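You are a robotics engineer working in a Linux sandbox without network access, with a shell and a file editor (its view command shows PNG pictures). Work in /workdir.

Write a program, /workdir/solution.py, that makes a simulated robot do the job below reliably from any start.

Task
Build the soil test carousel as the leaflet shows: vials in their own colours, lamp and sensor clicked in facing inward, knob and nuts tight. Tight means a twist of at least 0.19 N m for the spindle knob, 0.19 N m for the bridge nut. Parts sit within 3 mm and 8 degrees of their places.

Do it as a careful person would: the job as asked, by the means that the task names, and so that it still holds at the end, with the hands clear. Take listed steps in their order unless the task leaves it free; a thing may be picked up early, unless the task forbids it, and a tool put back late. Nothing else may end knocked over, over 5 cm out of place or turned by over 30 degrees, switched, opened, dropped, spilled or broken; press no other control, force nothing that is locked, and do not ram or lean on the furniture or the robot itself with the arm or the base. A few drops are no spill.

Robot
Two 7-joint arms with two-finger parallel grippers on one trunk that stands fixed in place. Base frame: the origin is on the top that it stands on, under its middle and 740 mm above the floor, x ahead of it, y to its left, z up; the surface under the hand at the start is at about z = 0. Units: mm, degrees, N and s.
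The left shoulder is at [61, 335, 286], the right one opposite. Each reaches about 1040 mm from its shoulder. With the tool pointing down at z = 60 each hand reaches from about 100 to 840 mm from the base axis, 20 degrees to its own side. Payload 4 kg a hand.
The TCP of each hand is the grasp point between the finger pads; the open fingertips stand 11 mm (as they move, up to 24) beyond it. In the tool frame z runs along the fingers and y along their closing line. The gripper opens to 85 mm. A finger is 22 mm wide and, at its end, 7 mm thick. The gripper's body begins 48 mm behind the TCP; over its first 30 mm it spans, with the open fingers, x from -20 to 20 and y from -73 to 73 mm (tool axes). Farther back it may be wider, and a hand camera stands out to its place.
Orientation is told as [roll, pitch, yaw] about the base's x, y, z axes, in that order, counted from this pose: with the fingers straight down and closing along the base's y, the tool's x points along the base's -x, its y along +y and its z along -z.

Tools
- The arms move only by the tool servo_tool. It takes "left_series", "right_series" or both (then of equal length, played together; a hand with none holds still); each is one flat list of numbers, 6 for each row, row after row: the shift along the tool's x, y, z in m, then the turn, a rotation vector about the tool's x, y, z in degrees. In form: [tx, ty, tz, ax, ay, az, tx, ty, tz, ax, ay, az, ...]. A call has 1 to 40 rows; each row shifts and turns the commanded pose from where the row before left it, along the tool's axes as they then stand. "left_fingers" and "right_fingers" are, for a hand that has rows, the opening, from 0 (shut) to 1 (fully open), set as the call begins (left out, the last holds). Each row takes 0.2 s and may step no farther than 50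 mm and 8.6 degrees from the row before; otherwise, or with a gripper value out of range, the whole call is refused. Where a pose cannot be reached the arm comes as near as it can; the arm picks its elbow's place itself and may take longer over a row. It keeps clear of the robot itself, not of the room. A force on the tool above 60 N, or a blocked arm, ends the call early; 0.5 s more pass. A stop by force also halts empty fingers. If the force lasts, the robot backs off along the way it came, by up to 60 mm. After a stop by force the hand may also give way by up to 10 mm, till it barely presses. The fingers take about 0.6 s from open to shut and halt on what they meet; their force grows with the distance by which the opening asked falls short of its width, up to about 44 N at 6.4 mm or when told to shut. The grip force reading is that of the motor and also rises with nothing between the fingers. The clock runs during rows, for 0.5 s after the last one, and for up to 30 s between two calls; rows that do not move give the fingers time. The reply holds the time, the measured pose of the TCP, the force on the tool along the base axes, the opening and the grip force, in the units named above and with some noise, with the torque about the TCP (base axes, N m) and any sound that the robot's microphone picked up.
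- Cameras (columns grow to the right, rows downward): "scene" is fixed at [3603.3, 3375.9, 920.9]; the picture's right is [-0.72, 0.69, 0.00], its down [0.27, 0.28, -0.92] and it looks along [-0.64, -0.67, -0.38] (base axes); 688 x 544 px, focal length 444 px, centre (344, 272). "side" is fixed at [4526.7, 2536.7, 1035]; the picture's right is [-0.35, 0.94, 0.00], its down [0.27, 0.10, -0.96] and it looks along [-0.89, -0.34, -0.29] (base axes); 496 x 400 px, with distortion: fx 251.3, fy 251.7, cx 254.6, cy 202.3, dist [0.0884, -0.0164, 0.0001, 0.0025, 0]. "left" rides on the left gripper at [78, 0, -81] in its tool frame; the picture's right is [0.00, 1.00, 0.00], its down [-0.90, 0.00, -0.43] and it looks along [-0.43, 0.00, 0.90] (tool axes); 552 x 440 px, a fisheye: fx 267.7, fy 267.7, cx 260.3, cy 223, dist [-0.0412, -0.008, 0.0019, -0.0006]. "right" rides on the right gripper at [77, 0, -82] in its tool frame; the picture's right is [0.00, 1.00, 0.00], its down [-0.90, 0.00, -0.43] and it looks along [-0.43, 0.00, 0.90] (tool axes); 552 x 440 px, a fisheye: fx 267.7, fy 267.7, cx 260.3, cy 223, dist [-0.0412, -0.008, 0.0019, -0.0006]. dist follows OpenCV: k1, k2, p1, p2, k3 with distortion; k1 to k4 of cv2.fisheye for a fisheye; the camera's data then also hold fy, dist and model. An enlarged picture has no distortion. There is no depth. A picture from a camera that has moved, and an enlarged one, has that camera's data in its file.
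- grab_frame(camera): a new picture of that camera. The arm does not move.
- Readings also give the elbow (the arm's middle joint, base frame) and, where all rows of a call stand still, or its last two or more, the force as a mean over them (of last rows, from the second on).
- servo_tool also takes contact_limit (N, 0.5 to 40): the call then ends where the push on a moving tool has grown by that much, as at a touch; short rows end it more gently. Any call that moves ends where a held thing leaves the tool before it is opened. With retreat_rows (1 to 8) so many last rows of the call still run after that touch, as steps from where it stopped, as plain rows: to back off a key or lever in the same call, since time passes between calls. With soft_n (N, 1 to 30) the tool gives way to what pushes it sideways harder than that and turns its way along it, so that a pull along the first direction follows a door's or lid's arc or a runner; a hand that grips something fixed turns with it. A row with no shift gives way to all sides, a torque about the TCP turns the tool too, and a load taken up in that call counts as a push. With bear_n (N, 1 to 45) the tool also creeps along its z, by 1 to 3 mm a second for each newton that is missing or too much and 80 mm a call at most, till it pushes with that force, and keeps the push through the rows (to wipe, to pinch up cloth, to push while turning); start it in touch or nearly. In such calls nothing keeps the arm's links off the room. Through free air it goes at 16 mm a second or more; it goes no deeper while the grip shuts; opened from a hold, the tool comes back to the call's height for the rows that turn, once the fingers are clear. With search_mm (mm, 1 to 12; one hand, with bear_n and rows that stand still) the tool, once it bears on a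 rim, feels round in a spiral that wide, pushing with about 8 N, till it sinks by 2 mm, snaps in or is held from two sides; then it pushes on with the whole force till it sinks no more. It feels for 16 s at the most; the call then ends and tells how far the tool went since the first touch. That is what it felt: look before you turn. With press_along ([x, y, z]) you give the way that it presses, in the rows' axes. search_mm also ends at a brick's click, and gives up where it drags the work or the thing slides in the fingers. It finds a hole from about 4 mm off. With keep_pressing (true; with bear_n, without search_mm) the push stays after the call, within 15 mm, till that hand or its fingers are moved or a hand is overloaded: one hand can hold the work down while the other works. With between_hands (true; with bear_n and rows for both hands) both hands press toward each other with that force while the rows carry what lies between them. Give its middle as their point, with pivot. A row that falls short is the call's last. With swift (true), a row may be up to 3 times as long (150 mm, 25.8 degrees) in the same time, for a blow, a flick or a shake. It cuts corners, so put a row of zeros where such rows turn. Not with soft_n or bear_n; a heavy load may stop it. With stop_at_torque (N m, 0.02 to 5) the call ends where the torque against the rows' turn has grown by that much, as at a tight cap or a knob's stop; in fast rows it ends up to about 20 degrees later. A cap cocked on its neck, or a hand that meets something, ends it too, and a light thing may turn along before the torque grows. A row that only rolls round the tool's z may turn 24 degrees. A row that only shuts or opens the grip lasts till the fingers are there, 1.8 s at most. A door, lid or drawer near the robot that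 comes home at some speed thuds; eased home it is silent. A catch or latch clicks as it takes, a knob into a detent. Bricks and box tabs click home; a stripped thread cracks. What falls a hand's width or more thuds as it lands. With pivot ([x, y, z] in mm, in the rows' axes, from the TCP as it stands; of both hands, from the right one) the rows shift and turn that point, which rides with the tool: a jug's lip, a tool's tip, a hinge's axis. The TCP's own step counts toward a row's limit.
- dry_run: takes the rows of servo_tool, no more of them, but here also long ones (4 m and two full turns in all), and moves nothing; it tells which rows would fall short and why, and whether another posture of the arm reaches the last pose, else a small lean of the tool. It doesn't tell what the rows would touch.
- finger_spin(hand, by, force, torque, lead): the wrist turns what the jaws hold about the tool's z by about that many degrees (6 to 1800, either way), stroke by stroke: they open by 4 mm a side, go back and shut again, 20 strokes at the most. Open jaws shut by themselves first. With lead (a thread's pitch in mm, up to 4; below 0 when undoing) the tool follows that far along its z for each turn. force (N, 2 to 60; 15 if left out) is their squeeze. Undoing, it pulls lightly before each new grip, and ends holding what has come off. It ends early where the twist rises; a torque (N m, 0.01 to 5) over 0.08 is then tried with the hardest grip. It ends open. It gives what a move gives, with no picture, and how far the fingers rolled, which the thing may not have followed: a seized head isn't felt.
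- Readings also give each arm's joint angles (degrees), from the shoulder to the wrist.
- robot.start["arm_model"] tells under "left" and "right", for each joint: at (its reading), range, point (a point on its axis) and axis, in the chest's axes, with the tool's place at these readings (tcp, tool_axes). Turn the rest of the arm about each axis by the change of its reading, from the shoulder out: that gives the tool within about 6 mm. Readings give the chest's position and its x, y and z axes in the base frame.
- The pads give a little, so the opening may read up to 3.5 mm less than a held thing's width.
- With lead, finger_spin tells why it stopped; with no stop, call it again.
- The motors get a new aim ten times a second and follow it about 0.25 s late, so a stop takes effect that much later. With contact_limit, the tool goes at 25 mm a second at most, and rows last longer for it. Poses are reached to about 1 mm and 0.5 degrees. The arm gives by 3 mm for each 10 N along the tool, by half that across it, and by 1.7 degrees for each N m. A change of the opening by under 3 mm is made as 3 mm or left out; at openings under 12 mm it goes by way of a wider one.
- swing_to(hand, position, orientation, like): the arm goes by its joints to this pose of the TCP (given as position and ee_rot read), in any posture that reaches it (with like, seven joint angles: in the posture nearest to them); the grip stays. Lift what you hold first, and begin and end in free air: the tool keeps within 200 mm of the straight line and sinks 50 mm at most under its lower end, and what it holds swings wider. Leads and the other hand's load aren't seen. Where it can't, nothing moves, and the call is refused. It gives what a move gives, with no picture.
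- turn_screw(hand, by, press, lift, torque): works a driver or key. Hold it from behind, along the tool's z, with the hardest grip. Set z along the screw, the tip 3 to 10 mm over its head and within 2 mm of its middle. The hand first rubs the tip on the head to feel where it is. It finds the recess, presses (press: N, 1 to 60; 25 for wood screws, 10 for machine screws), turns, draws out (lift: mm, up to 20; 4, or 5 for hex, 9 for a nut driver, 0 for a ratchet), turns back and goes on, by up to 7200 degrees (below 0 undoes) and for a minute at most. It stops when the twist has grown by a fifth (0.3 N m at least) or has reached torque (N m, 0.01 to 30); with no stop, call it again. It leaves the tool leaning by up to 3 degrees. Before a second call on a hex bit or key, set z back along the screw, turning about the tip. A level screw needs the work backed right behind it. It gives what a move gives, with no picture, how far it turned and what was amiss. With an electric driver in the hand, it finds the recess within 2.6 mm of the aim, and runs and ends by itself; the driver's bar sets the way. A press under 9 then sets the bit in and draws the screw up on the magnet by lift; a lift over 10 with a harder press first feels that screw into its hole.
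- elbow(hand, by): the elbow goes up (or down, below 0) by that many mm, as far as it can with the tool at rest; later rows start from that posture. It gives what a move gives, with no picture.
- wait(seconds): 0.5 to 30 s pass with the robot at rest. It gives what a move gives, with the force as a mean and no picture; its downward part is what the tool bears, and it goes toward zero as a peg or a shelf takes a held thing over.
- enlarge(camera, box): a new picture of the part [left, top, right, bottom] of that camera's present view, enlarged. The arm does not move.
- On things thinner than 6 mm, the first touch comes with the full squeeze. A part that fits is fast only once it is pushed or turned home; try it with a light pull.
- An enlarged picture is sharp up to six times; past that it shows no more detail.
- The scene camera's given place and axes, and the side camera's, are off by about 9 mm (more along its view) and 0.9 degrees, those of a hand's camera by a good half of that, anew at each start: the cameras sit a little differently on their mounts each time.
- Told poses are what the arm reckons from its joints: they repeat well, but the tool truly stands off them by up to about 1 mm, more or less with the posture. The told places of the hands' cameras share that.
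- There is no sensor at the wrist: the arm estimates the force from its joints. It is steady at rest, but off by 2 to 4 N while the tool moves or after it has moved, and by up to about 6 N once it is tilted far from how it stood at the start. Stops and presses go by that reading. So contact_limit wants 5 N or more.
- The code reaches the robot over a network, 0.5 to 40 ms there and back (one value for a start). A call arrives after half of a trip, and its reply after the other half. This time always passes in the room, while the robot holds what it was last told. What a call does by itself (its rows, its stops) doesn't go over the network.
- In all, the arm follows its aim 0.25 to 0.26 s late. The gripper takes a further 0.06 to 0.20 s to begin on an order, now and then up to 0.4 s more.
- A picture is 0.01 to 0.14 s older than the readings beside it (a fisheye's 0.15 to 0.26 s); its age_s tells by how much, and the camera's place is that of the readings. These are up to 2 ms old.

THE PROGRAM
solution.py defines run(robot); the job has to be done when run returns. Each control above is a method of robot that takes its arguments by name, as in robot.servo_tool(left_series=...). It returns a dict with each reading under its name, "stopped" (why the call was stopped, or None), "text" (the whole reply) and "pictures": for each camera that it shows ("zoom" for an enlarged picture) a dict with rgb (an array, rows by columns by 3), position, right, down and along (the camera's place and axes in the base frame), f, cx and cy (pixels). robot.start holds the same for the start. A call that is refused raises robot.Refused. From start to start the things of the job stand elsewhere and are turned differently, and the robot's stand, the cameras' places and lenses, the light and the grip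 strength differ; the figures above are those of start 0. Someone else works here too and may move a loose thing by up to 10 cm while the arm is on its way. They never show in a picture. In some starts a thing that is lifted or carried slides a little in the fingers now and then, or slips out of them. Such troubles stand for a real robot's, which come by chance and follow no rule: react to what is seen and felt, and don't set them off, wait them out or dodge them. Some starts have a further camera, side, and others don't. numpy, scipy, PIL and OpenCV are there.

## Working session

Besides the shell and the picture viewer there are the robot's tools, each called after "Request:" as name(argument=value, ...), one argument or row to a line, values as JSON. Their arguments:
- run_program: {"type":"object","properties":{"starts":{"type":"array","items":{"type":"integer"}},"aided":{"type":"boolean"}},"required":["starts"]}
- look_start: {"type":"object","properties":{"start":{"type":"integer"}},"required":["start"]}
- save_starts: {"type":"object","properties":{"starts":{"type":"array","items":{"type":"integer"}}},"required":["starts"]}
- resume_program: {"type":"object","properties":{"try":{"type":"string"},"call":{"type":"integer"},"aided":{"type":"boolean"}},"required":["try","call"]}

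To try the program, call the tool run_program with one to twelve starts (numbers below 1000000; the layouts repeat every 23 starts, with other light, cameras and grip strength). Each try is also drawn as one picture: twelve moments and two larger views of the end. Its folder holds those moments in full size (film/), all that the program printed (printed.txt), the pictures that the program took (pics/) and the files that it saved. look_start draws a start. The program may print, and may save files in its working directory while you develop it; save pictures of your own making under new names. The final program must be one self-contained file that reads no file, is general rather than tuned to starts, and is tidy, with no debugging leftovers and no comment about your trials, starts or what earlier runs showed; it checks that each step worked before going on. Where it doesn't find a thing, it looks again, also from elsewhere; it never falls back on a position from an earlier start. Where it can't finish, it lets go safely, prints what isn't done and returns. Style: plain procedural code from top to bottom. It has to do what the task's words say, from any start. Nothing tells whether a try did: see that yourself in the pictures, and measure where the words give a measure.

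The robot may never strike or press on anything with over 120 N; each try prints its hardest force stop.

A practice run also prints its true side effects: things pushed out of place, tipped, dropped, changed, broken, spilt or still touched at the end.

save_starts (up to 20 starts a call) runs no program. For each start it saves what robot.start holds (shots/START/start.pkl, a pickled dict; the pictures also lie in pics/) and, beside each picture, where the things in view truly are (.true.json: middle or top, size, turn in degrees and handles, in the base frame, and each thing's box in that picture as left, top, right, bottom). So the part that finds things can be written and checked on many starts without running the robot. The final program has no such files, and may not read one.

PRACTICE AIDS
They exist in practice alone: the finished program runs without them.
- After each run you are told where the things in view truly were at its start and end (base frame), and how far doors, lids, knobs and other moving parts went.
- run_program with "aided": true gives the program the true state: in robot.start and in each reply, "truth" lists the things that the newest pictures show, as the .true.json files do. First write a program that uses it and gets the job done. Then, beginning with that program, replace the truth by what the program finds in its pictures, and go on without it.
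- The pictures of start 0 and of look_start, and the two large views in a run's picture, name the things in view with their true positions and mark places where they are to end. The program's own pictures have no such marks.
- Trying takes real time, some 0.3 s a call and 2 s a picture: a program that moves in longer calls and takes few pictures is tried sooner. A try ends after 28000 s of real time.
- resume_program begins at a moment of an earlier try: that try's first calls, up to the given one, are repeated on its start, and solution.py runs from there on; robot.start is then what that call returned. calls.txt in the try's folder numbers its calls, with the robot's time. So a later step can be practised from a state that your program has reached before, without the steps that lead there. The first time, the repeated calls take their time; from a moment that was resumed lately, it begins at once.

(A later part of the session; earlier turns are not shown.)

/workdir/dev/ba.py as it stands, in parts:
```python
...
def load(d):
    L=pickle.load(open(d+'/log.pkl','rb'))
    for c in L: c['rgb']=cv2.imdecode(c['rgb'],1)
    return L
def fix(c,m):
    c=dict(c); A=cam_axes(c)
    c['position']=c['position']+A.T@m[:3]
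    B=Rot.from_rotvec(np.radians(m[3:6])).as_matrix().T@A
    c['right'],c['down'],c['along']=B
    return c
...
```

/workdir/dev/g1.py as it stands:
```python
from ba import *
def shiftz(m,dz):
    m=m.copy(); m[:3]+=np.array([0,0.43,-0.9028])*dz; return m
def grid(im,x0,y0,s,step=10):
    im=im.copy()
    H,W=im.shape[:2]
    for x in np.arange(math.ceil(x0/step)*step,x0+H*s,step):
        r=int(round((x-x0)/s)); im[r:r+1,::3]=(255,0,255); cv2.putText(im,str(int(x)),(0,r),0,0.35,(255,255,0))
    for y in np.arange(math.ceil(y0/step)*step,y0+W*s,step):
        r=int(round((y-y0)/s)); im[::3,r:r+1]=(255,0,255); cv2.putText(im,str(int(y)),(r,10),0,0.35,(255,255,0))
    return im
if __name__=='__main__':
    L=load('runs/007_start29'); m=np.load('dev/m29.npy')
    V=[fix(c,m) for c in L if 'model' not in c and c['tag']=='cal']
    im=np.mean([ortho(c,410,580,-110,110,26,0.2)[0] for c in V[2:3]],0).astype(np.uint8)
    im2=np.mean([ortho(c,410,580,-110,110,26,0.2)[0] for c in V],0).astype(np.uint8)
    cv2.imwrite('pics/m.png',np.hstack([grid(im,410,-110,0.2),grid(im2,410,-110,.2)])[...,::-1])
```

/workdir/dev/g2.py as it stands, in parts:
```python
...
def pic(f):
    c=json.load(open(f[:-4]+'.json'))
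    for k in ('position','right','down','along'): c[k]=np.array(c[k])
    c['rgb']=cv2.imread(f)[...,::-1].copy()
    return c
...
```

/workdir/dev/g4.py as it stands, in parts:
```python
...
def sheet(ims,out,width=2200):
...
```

View /workdir/pics/m.png

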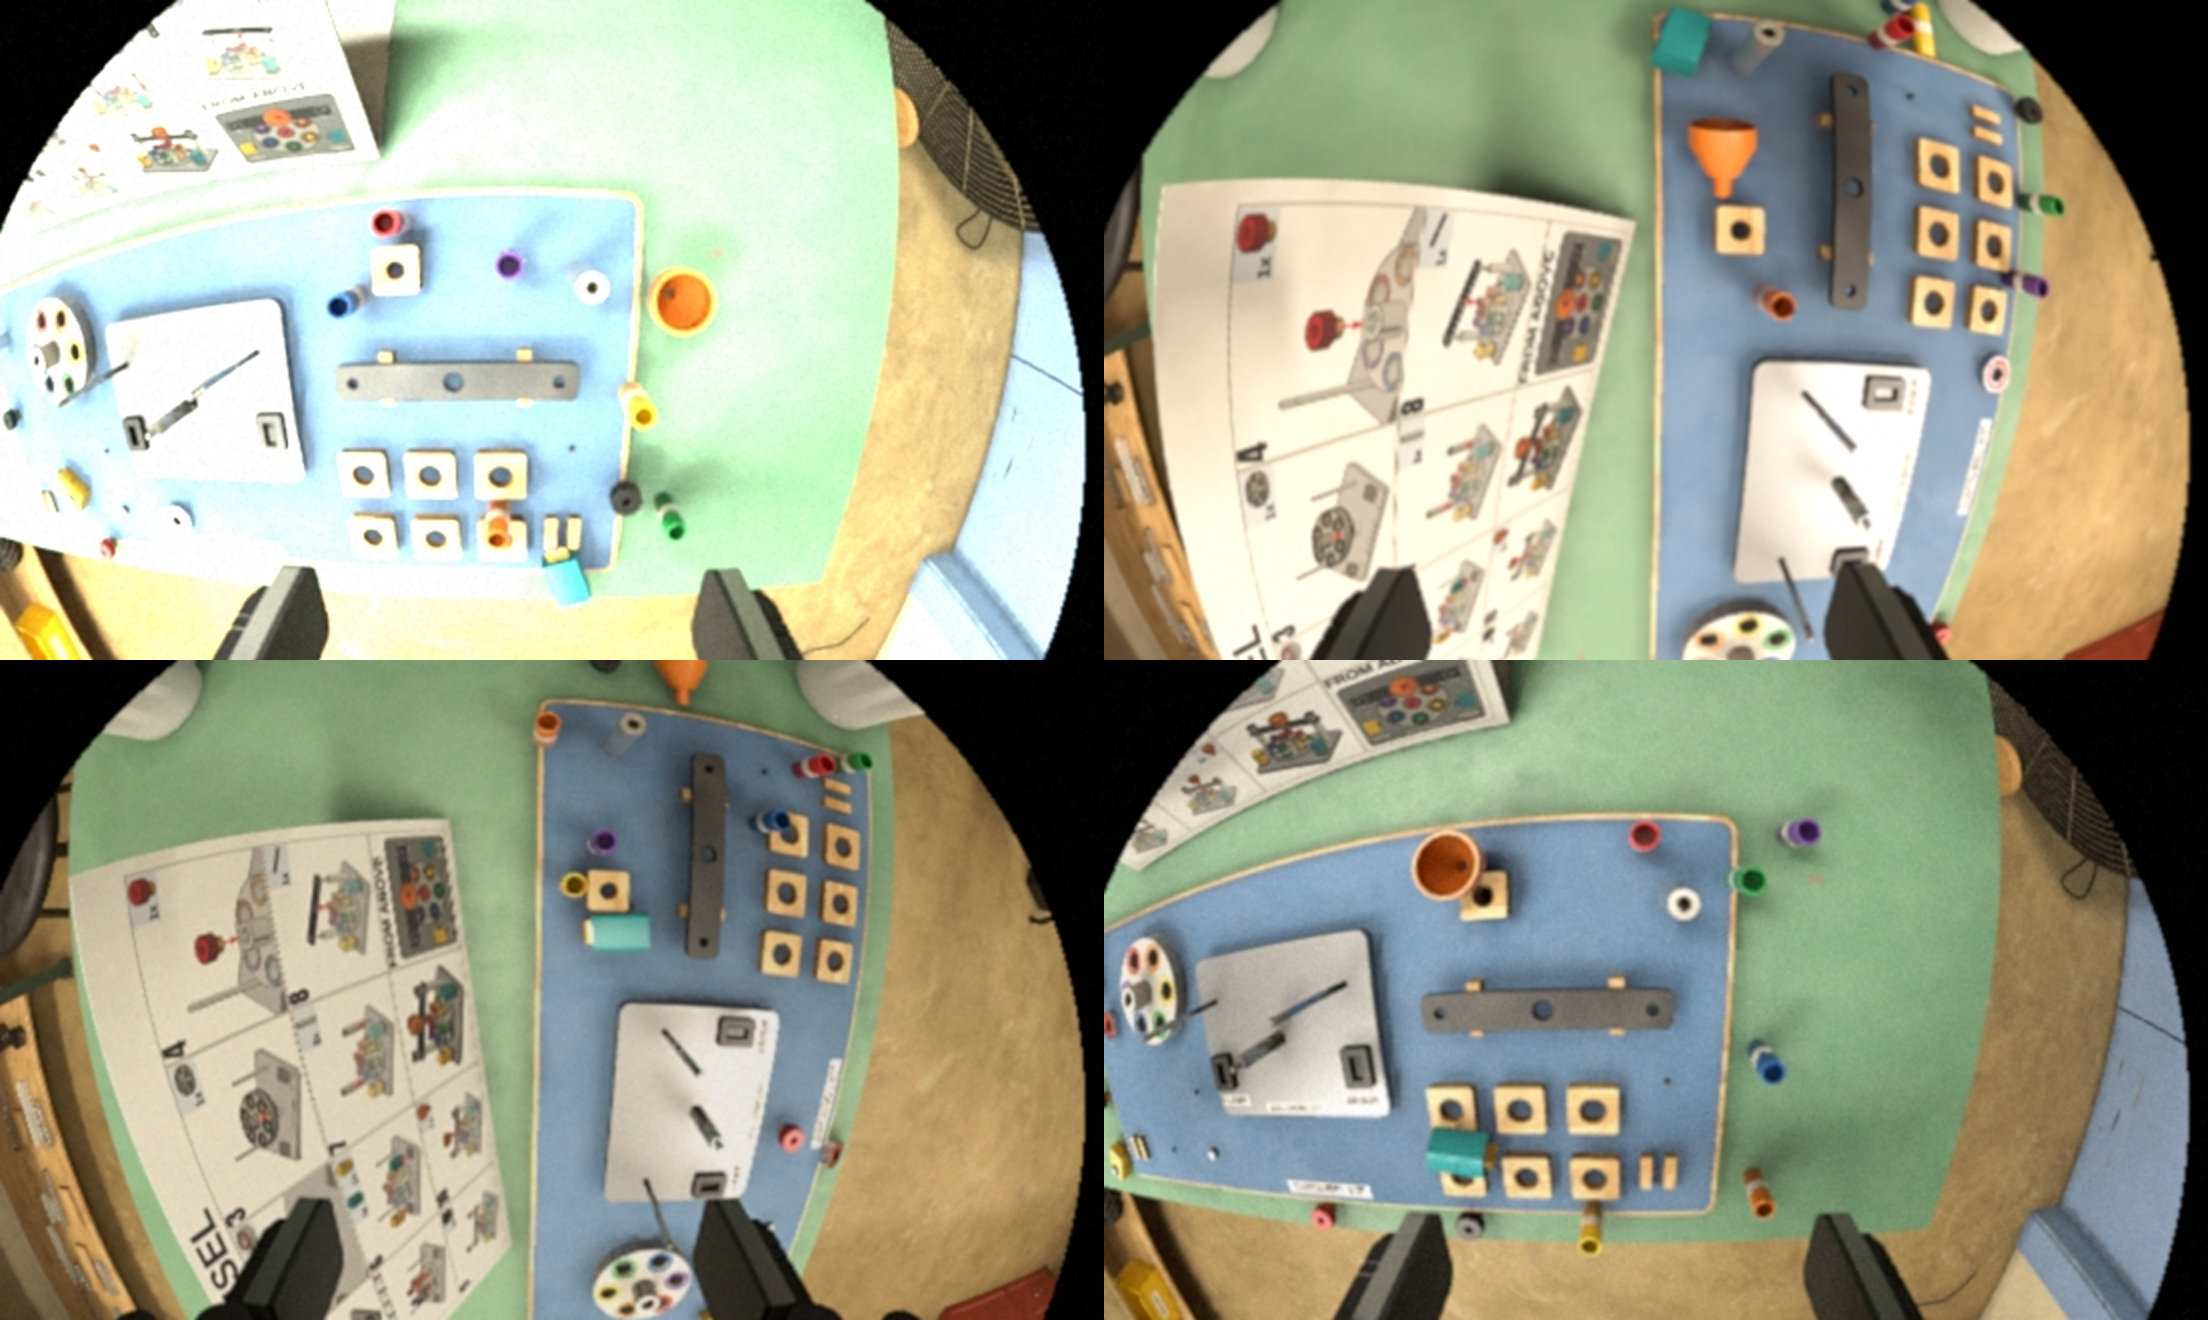

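```bash
cd /workdir; ls; ls dev runs
```

```text
dev
pics
runs
shots
solution.py
start0
truth_table.py
dev:
ba.py
c1.py
g1.py
g2.py
g3.py
g4.py
g5.py
m29.npy
m52.npy
m6.npy
mont.py
x1.py
x2.py
x3.py
x4.py
x5.py
xlib.py

runs:
003_start5
004_start6
005_start6
006_start6
007_start29
007_start52
007_start6
008_start29
```

```bash
cd /workdir; cat dev/xlib.py; cat dev/g2.py; cat dev/g4.py; cat dev/ba.py | head -80
```

```text
import math, time, pickle, os
import numpy as np
import cv2
from scipy.spatial.transform import Rotation as Rot

R0 = np.diag([-1.0, 1.0, -1.0])
S = {}

def rpy(r, p, y):
    return Rot.from_euler('xyz', [r, p, y], degrees=True).as_matrix() @ R0

def note(rep):
    S['last'] = rep
    return rep

def pose(h):
    r = S['last']
    return np.array(r[h + '_position'], float), rpy(*r[h + '_ee_rot'])

def rows_to(p0, Ra, p1, Rb, step=45, astep=8):
    rv = Rot.from_matrix(Ra.T @ Rb).as_rotvec()
    n = max(1, math.ceil(np.linalg.norm(p1 - p0) / step), math.ceil(np.degrees(np.linalg.norm(rv)) / astep))
    rows = []
    R = Ra
    for i in range(n):
        rows.append(list(R.T @ (p1 - p0) / n / 1000) + list(np.degrees(rv) / n))
        R = R @ Rot.from_rotvec(rv / n).as_matrix()
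    return rows

def go(h, p, R=None, step=45, astep=8, fingers=None, still=0, **kw):
    p0, Ra = pose(h)
    R = Ra if R is None else R
    rows = rows_to(p0, Ra, np.array(p, float), R, step, astep) + [[0] * 6] * still
    while rows:
        a = {h + '_series': [float(v) for r in rows[:40] for v in r]}
        if fingers is not None:
            a[h + '_fingers'] = fingers / 85
        rep = note(S['robot'].servo_tool(**a, **kw))
        rows = rows[40:]
        if rep['stopped']:
            print('stopped', rep['stopped'])
            break
    return rep

def show(h, tag=''):
    r = S['last']
    print(tag, 't', r['time_s'], h, r[h + '_position'], r[h + '_ee_rot'], 'F', r[h + '_ft_force'], 'M', r[h + '_moment'], 'w', r[h + '_width'], 'g', r[h + '_grip_force'], 'q', r[h + '_joint angles'], r['stopped'] or '')

def cam_axes(c):
    return np.array([c['right'], c['down'], c['along']], float)

def project(c, P):
    v = (np.asarray(P, float) - c['position']) @ cam_axes(c).T
    if c.get('model') == 'fisheye':
        r = np.maximum(np.hypot(v[..., 0], v[..., 1]), 1e-9)
        t = np.arctan2(r, v[..., 2])
        k = c['dist']
        s = t * (1 + k[0] * t**2 + k[1] * t**4 + k[2] * t**6 + k[3] * t**8) / r
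    else:
        s = 1 / v[..., 2]
    return np.stack([c['cx'] + c['f'] * v[..., 0] * s, c['cy'] + c.get('fy', c['f']) * v[..., 1] * s], -1)

def cam_now(h):
    c = dict(S['robot'].start['pictures'][h])
    st = S['robot'].start
    Ra = rpy(*st[h + '_ee_rot']); pa = np.array(st[h + '_position'])
    p, R = pose(h)
    D = R @ Ra.T
    c['position'] = p + D @ (c['position'] - pa)
    for k in ('right', 'down', 'along'):
        c[k] = D @ c[k]
    return c

def zoom(h, P, half):
    c = cam_now(h)
    u = project(c, P)
    r = c['f'] * half / np.linalg.norm(np.array(P) - c['position'])
    box = [max(0, u[0] - r), max(0, u[1] - r), min(552, u[0] + r), min(440, u[1] + r)]
    try:
        rep = S['robot'].enlarge(camera=h, box=[int(round(b)) for b in box])
        return rep
    except S['robot'].Refused as e:
        print('refused', e, box)

SH = {'left': np.array([60., 330, 286]), 'right': np.array([60., -330, 286])}

def split(h, p, R):
    a = R[:, 2]
    ax = np.cross([0, 0, -1.], a)
    n = np.linalg.norm(ax)
    lean = ax / max(n, 1e-9) * math.atan2(n, -a[2])
    x = Rot.from_rotvec(-lean).apply(R[:, 0])
    w = p - 310 * a - SH[h]
    az = math.atan2(w[1], w[0])
    return lean, az + (math.atan2(x[1], x[0]) - az + math.pi) % (2 * math.pi) - math.pi

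def tool(heading, lean=(0, 0, 0)):
    return Rot.from_rotvec(np.array(lean, float)).as_matrix() @ Rot.from_rotvec([0, 0, heading + math.pi]).as_matrix() @ R0

def fly(h, p, R, fingers=None, still=2, h0=None):
    p = np.array(p, float)
    p0, Ra = pose(h)
    l0, y0 = split(h, p0, Ra)
    q7 = S['last'][h + '_joint angles'][6] * (1 if h == 'right' else -1)
    w = p0 - SH[h]
    y0 += 2 * math.pi * round((math.atan2(w[1], w[0]) + math.radians(q7) - y0) / (2 * math.pi))
    l1, y1 = split(h, p, R)
    n = max(1, math.ceil(np.linalg.norm(p - p0) / 45), math.ceil(math.degrees(abs(y1 - y0) + np.linalg.norm(l1 - l0)) / 8))
    rows = []
    pa = p0
    for i in range(1, n + 1):
        t = i / n
        pb, Rb = p0 + (p - p0) * t, tool(y0 + (y1 - y0) * t, l0 + (l1 - l0) * t)
        rows.append(list(Ra.T @ (pb - pa) / 1000) + list(Rot.from_matrix(Ra.T @ Rb).as_rotvec(degrees=True)))
        pa, Ra = pb, Rb
    rows += [[0] * 6] * still
    while rows:
        a = {h + '_series': [float(v) for r in rows[:40] for v in r]}
        if fingers is not None:
            a[h + '_fingers'] = fingers / 85
        rep = note(S['robot'].servo_tool(**a))
        rows = rows[40:]
        if rep['stopped']:
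            print('stopped', rep['stopped'])
            break
    return rep

LOG = []
def keep(h, rep, tag):
    if rep is None: return
    c = dict(list(rep['pictures'].values())[0])
    c['rgb'] = cv2.imencode('.png', c['rgb'])[1]
    c.update(hand=h, tag=tag, pose=pose(h), width=S['last'][h + '_width'], q=S['last'][h + '_joint angles'])
    LOG.append(c)
def frame(h, tag):
    keep(h, S['robot'].grab_frame(camera=h), tag)
def zm(h, P, half, tag):
    keep(h, zoom(h, P, half), tag)
def dump():
    pickle.dump(LOG, open('log.pkl', 'wb'))
from g1 import *
import json,glob
def pic(f):
    c=json.load(open(f[:-4]+'.json'))
    for k in ('position','right','down','along'): c[k]=np.array(c[k])
    c['rgb']=cv2.imread(f)[...,::-1].copy()
    return c
m6=shiftz(np.load('dev/m6.npy'),-3.6)
if __name__=='__main__':
    print(m6)
    a=fix(pic('runs/006_start6/pics/006_right.png'),m6)
    b=fix(pic('runs/005_start6/pics/006_right.png'),m6)
    c=fix(pic('shots/6/pics/000_right.png'),m6)
    d=pic('shots/4/pics/000_left.png')
    ims=[cv2.resize(v['rgb'],None,fx=2,fy=2,interpolation=cv2.INTER_CUBIC) for v in (a,b,pic('shots/7/pics/000_left.png'),pic('shots/0/pics/000_right.png'))]
    cv2.imwrite('pics/m.png',np.vstack([np.hstack(ims[:2]),np.hstack(ims[2:])])[...,::-1])
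def ray(c,u):
    x,y=(u[0]-c['cx'])/c['f'],(u[1]-c['cy'])/c['f']
    if c.get('model')=='fisheye':
        r=math.hypot(x,y);t=r;k=c['dist']
        for _ in range(20): t=r/(1+k[0]*t**2+k[1]*t**4+k[2]*t**6+k[3]*t**8)
        v=np.array([x/r*math.sin(t),y/r*math.sin(t),math.cos(t)])
    else: v=np.array([x,y,1])
    v=v@cam_axes(c)
    return v/np.linalg.norm(v)
def atz(c,u,z):
    d=ray(c,u); return c['position']+d*(z-c['position'][2])/d[2]
def tri(obs):
    A=np.zeros((3,3));b=np.zeros(3)
    for c,u in obs:
        d=ray(c,u);M=np.eye(3)-np.outer(d,d);A+=M;b+=M@c['position']
    return np.linalg.solve(A,b)
def board(s):
    T=[]
    for f in glob.glob(f'/workdir/shots/{s%23}/pics/*.true.json'): T+=json.load(open(f))['things']
    b=[t for t in T if t['name']=='funnel bridge'][0]
    th=math.radians(b['yaw']-90)
    R=Rot.from_rotvec([0,0,th]).as_matrix()
    o=np.array(b['centre'][:2]+[0])-R@[75,228,0]
    return o,R
def bortho(c,o,R,x0,x1,y0,y1,z,s):
    X,Y=np.meshgrid(np.arange(x0,x1,s),np.arange(y0,y1,s),indexing='ij')
    P=np.stack([X,Y,0*X+z],-1)@R.T+o
    u=project(c,P).astype(np.float32)
    return cv2.remap(c['rgb'],u[...,0],u[...,1],cv2.INTER_CUBIC)
from g2 import *
def plane(c,o,ex,ey,a0,a1,b0,b1,s,step=5):
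    A,B=np.meshgrid(np.arange(a0,a1,s),np.arange(b0,b1,s),indexing='ij')
    P=np.array(o,float)+A[...,None]*np.array(ex,float)+B[...,None]*np.array(ey,float)
    u=project(c,P).astype(np.float32)
    return grid(cv2.remap(c['rgb'],u[...,0],u[...,1],cv2.INTER_CUBIC),a0,b0,s,step)
def side(c,o,a0,a1,b,s,step=5):
    d=np.array(o,float)-c['position'];d[2]=0;d/=np.linalg.norm(d)
    return plane(c,o,[0,0,-1],[d[1],-d[0],0],-a1,-a0,-b,b,s,step)
def sheet(ims,out,width=2200):
    rows=[[]]
    for i in ims:
        if sum(k.shape[1] for k in rows[-1])+i.shape[1]>width: rows.append([])
        rows[-1].append(i)
    W=np.zeros((sum(max(k.shape[0] for k in r) for r in rows),width,3),np.uint8);y=0
    for r in rows:
        x=0
        for k in r: W[y:y+k.shape[0],x:x+k.shape[1]]=k;x+=k.shape[1]
        y+=max(k.shape[0] for k in r)
    cv2.imwrite(out,W[...,::-1])
m29=np.load('dev/m29.npy')
P8=lambda n:fix(pic(f'runs/008_start29/pics/{n:03d}_zoom.png'),m29)
if __name__=='__main__':
    ims=[]
    for n in (6,9,13): ims.append(plane(P8(n),[500,40,290],[0,0,-1],[1,0,0],-160,35,-105,105,0.3,10))
    ims.append(plane(P8(14),[500,40,290],[0,0,-1],[1,0,0],-340,35,-130,130,0.6,20))
    ims.append(plane(P8(10),[500,40,290],[0,0,-1],[1,0,0],-340,35,-130,130,0.6,20))
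    ims.append(side(P8(40),[601,-255,11],-8,32,18,0.07,2))
    ims.append(side(P8(101),[367,158,11],-8,65,28,0.12,4))
    sheet(ims,'pics/m.png')
import sys; sys.path.insert(0,'/workdir/dev')
from xlib import *
from scipy.optimize import least_squares
from scipy.sparse import lil_matrix
def load(d):
    L=pickle.load(open(d+'/log.pkl','rb'))
    for c in L: c['rgb']=cv2.imdecode(c['rgb'],1)
    return L
def fix(c,m):
    c=dict(c); A=cam_axes(c)
    c['position']=c['position']+A.T@m[:3]
    B=Rot.from_rotvec(np.radians(m[3:6])).as_matrix().T@A
    c['right'],c['down'],c['along']=B
    return c
def ortho(c,x0,x1,y0,y1,z,s):
    X,Y=np.meshgrid(np.arange(x0,x1,s),np.arange(y0,y1,s),indexing='ij')
    u=project(c,np.stack([X,Y,0*X+z],-1)).astype(np.float32)
    return cv2.remap(c['rgb'],u[...,0],u[...,1],cv2.INTER_CUBIC),u
def ba(V,z=21,box=(400,640,-130,130),m0=np.zeros(6),tol=40):
    sift=cv2.SIFT_create(contrastThreshold=0.03)
    K=[]
    for c in V:
        im,u=ortho(fix(c,m0),*box,z,0.33)
        k,d=sift.detectAndCompute(cv2.cvtColor(im,cv2.COLOR_RGB2GRAY),None)
        p=np.array([q.pt for q in k],np.float32)
        uv=np.stack([cv2.remap(u[...,j].copy(),p[None,:,0]-.25,p[None,:,1]-.25,cv2.INTER_LINEAR)[0] for j in (0,1)],-1)
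        K.append((p,d,uv))
    obs=[];P=[]
    for i in range(len(V)):
        for j in range(i):
            for a,b in cv2.BFMatcher().knnMatch(K[i][1],K[j][1],2):
                if a.distance<0.55*b.distance and np.linalg.norm(K[i][0][a.queryIdx]-K[j][0][a.trainIdx])<tol:
                    p=K[i][0][a.queryIdx]*0.33
                    obs.append((i,j,K[i][2][a.queryIdx],K[j][2][a.trainIdx]))
    I=np.array([o[0] for o in obs]);J=np.array([o[1] for o in obs]);U=np.array([o[2] for o in obs]);W=np.array([o[3] for o in obs])
    def rays(C,idx,U):
        O=np.array([c['position'] for c in C])[idx]
        D=np.zeros_like(O)
        for i,c in enumerate(C):
            s=idx==i
            D[s]=np.c_[(U[s,0]-c['cx'])/c['f'],(U[s,1]-c['cy'])/c['f'],np.ones(s.sum())]@cam_axes(c)
        return O,D/np.linalg.norm(D,axis=1)[:,None]
    def tri(m):
        C=[fix(c,m) for c in V]
        o1,d1=rays(C,I,U);o2,d2=rays(C,J,W)
        n=np.cross(d1,d2);nn=np.linalg.norm(n,axis=1)
        e=((o2-o1)*n).sum(1)/nn
        t=(np.cross(o2-o1,d2)*n).sum(1)/nn**2
        return e,o1+d1*t[:,None]
    r=least_squares(lambda m:np.r_[tri(m)[0],m[:3]*0.01,m[3:]*0.1],m0,loss='cauchy',f_scale=1)
    r=least_squares(lambda m:np.r_[tri(m)[0],m[:3]*0.01,m[3:]*0.1],r.x,loss='cauchy',f_scale=0.2)
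    e,P=tri(r.x)
    ok=abs(e)<0.4
    print(len(obs),ok.sum(),r.x.round(2),'med',np.median(abs(e)).round(3))
    lab=ok&(P[:,0]>530)&(P[:,0]<570)
    print(' label z',np.median(P[lab,2]).round(2),lab.sum(),'kit label z',np.median(P[ok&(P[:,0]>600)&(P[:,2]<20),2]).round(2))
    return r.x
if __name__=='__main__':
    for s in (6,29,52):
        L=load(f'runs/007_start{s}')
        V=[c for c in L if 'model' not in c and (c['tag']=='cal' or c['tag']=='side' and c['f']<800)]
        m=ba(V)
        np.save(f'dev/m{s}.npy',m)
```

View /workdir/start0/pics/000_right.png

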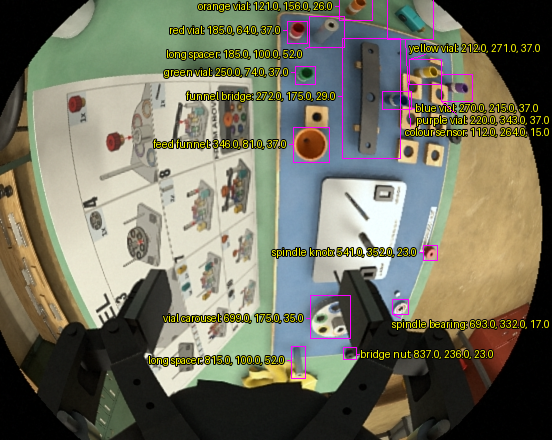

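```bash
cd /workdir; cat dev/x5.py; cat dev/g1.py; cat dev/g5.py; python3 -c "
import sys; sys.path.insert(0,'dev')
from ba import *
L=load('runs/008_start29')
for i,c in enumerate(L): print(i,c['tag'],c['hand'],'F' if 'model' in c else 'Z',round(c['f']),np.round(c['position']))
"; ls runs/008_start29/pics | head -20; ls runs/008_start29/pics | wc -l
```

```text
def peek(h, P, heading, lean, d, half, tag, full=False):
    r = math.radians
    # the tool leans toward the camera's side by lean
    R = tool(r(heading), r(lean) * np.array([-math.sin(r(heading)), math.cos(r(heading)), 0]))
    p = np.array(P) - d * R[:, 2] - 20 * R[:, 0]
    p0, Ra = pose(h)
    if np.linalg.norm(p - p0) > 60:
        fly(h, [p0[0], p0[1], max(p0[2], 200)], Ra, still=0)
        fly(h, [p[0], p[1], max(p[2], 200)], R, still=0)
    fly(h, p, R)
    if np.linalg.norm(pose(h)[0] - p) > 3: LOG.append(None); LOG.pop()
    zm(h, P, half, tag)
    if full: frame(h, tag)

def run(robot):
    S['robot'] = robot
    note(robot.start)
    r = math.radians
    fly('right', [500, -330, 330], tool(r(100)))
    fly('right', [500, -200, 330], tool(r(-90), [r(65), 0, 0]))
    for hd in (-90, 0):
        fly('left', [500, 40, 290], tool(r(hd)))
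        LOG.append(dict(tag='leftpose', pose=pose('left'), rgb=cv2.imencode('.png', np.zeros((2, 2, 3), np.uint8))[1]))
        for w in ((85, 25) if hd == -90 else (25,)):
            go('left', [500, 40, 290], fingers=w, still=4)
            zm('right', [500, 40, 330], 100, 'gripper')
        zm('right', [500, 40, 400], 170, 'gripper')
    fly('left', [400, 520, 330], tool(1.5), fingers=85)
    h = 'right'
    fly(h, [500, -300, 250], tool(r(-90)))
    for tag, P, half, views in (
        ('carousel', [413, -206, 35], 70, [(0, 0), (-90, 35)]),
        ('spacer', [400, -315, 52], 55, [(0, 30)]),
        ('nut', [601, -255, 23], 25, [(-90, 45), (0, 0)]),
        ('lamp', [649, -351, 26], 40, [(0, -10), (-90, 30), (100, 30), (-160, 35)]),
        ('rails', [615, -305, 20], 60, [(-90, 0), (90, 35)]),
        ('bearing', [654, -157, 17], 25, [(-90, 0), (-90, 40)]),
        ('pins', [580, -190, 17], 80, [(-90, 0), (-150, 35)]),
        ('funnel', [367, 158, 37], 45, [(-30, 10), (-60, 35)]),
        ('vial', [417, 133, 37], 35, [(-60, 35)]),
        ('bridge', [475, 228, 29], 100, [(0, -12), (-80, 25)]),
        ('racks', [590, 215, 25], 110, [(-120, 35), (-60, 25)]),
        ):
        for hd, lean in views:
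            peek(h, P, hd, lean, 130 if half > 50 else 110, half, tag, half > 50)
    dump()
from ba import *
def shiftz(m,dz):
    m=m.copy(); m[:3]+=np.array([0,0.43,-0.9028])*dz; return m
def grid(im,x0,y0,s,step=10):
    im=im.copy()
    H,W=im.shape[:2]
    for x in np.arange(math.ceil(x0/step)*step,x0+H*s,step):
        r=int(round((x-x0)/s)); im[r:r+1,::3]=(255,0,255); cv2.putText(im,str(int(x)),(0,r),0,0.35,(255,255,0))
    for y in np.arange(math.ceil(y0/step)*step,y0+W*s,step):
        r=int(round((y-y0)/s)); im[::3,r:r+1]=(255,0,255); cv2.putText(im,str(int(y)),(r,10),0,0.35,(255,255,0))
    return im
if __name__=='__main__':
    L=load('runs/007_start29'); m=np.load('dev/m29.npy')
    V=[fix(c,m) for c in L if 'model' not in c and c['tag']=='cal']
    im=np.mean([ortho(c,410,580,-110,110,26,0.2)[0] for c in V[2:3]],0).astype(np.uint8)
    im2=np.mean([ortho(c,410,580,-110,110,26,0.2)[0] for c in V],0).astype(np.uint8)
    cv2.imwrite('pics/m.png',np.hstack([grid(im,410,-110,0.2),grid(im2,410,-110,.2)])[...,::-1])
from g4 import *
P7=lambda n:fix(pic(sorted(glob.glob('runs/007_start29/pics/*png'))[4+n]),m29)
ims=[]
ims.append(side(P7(27),[487.5,0,26],-8,85,14,0.13,4))
ims.append(side(P7(31),[487.5,0,26],-8,85,14,0.13,4))
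ims.append(side(P7(32),[448.7,-73.7,26],-8,115,14,0.17,4))
ims.append(side(P8(103),[417,133,11],-8,65,16,0.11,4))
ims.append(side(P8(113),[409,260,11],-8,65,16,0.11,4))
ims.append(side(P8(28),[413,-206,11],-30,65,62,0.14,4))
ims.append(plane(P8(22),[413,-206,11+22],[1,0,0],[0,1,0],-60,60,-60,60,0.18,10))
ims.append(plane(P8(78),[654,-157,23],[1,0,0],[0,1,0],-20,20,-20,20,0.07,2))
a=math.radians(-64)
ims.append(plane(P8(50),[649,-351,36],[math.cos(a),math.sin(a),0],[-math.sin(a),math.cos(a),0],-32,32,-22,22,0.1,4))
ims.append(plane(P8(58),[649,-351,23],[math.cos(a),math.sin(a),0],[-math.sin(a),math.cos(a),0],-32,32,-22,22,0.1,4))
sheet(ims,'pics/m.png')
000_left.json
000_left.png
000_right.json
000_right.png
000_scene.json
000_scene.png
000_side.json
000_side.png
006_zoom.json
006_zoom.png
009_zoom.json
009_zoom.png
010_zoom.json
010_zoom.png
013_zoom.json
013_zoom.png
014_zoom.json
014_zoom.png
022_zoom.json
022_zoom.png
84Traceback (most recent call last):
  File "<string>", line 5, in <module>
    for i,c in enumerate(L): print(i,c['tag'],c['hand'],'F' if 'model' in c else 'Z',round(c['f']),np.round(c['position']))
                                              ~^^^^^^^^
KeyError: 'hand'
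```

```bash
cd /workdir; python3 -c "
import sys; sys.path.insert(0,'dev')
from ba import *
L=load('runs/008_start29')
import glob
F=sorted(glob.glob('runs/008_start29/pics/*png'))[4:]
L=[c for c in L if 'hand' in c]
for f,c in zip(F,L): print(f[-13:],c['tag'],c['hand'],'F' if 'model' in c else 'Z',round(c['f']),np.round(c['position']))
"
cat > dev/g6.py <<'E'
from g4 import *
o=np.array([400,0,0.])
F=lambda n,k='zoom':fix(pic(f'runs/008_start29/pics/{n:03d}_{k}.png'),m29)
import sys
ims=[cv2.resize(F(int(n))['rgb'],None,fx=1.3,fy=1.3) for n in sys.argv[1:]]
sheet(ims,'pics/m.png')
E

```

```text
/006_zoom.png gripper right Z 882 [ 501. -306.  296.]
/009_zoom.png gripper right Z 876 [ 501. -306.  296.]
/010_zoom.png gripper right Z 394 [ 501. -306.  296.]
/013_zoom.png gripper right Z 876 [ 501. -306.  296.]
/014_zoom.png gripper right Z 394 [ 501. -306.  296.]
/022_zoom.png carousel right Z 748 [ 469. -207.  248.]
023_right.png carousel right F 268 [ 469. -207.  248.]
/028_zoom.png carousel right Z 743 [ 412. -373.  176.]
029_right.png carousel right F 268 [ 412. -373.  176.]
/034_zoom.png spacer right Z 998 [ 555. -315.  208.]
035_right.png spacer right F 268 [ 555. -315.  208.]
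/040_zoom.png nut right Z 2059 [ 601. -430.  119.]
/045_zoom.png nut right Z 2059 [ 658. -254.  216.]
/050_zoom.png lamp right Z 1301 [ 673. -352.  226.]
/053_zoom.png lamp right Z 1306 [ 648. -495.  165.]
/058_zoom.png lamp right Z 1292 [ 624. -208.  165.]
/063_zoom.png lamp right Z 1307 [ 502. -405.  151.]
/068_zoom.png rails right Z 902 [ 615. -362.  232.]
069_right.png rails right F 268 [ 615. -362.  233.]
/072_zoom.png rails right Z 909 [ 616. -136.  162.]
073_right.png rails right F 268 [ 616. -136.  162.]
/078_zoom.png bearing right Z 2059 [ 654. -215.  210.]
/082_zoom.png bearing right Z 2059 [ 654. -324.  128.]
/087_zoom.png pins right Z 628 [ 580. -246.  230.]
088_right.png pins right F 268 [ 580. -246.  230.]
/093_zoom.png pins right Z 632 [ 435. -274.  158.]
094_right.png pins right F 268 [ 435. -274.  158.]
/099_zoom.png funnel right Z 1138 [444. 114. 217.]
/101_zoom.png funnel right Z 1148 [445.  22. 162.]
/103_zoom.png vial right Z 1487 [495.  -2. 162.]
/108_zoom.png bridge right Z 453 [487. 229. 248.]
109_right.png bridge right F 268 [487. 229. 248.]
/113_zoom.png bridge right Z 456 [499.  88. 197.]
114_right.png bridge right F 268 [499.  88. 197.]
/119_zoom.png racks right Z 386 [507.  70. 167.]
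120_right.png racks right F 268 [507.  70. 167.]
/122_zoom.png racks right Z 392 [652.  89. 194.]
123_right.png racks right F 268 [652.  89. 194.]
```

```bash
cd /workdir; python3 dev/g6.py 68 72 87 93 99 101 108 119 122
```

```text
(no output)
```

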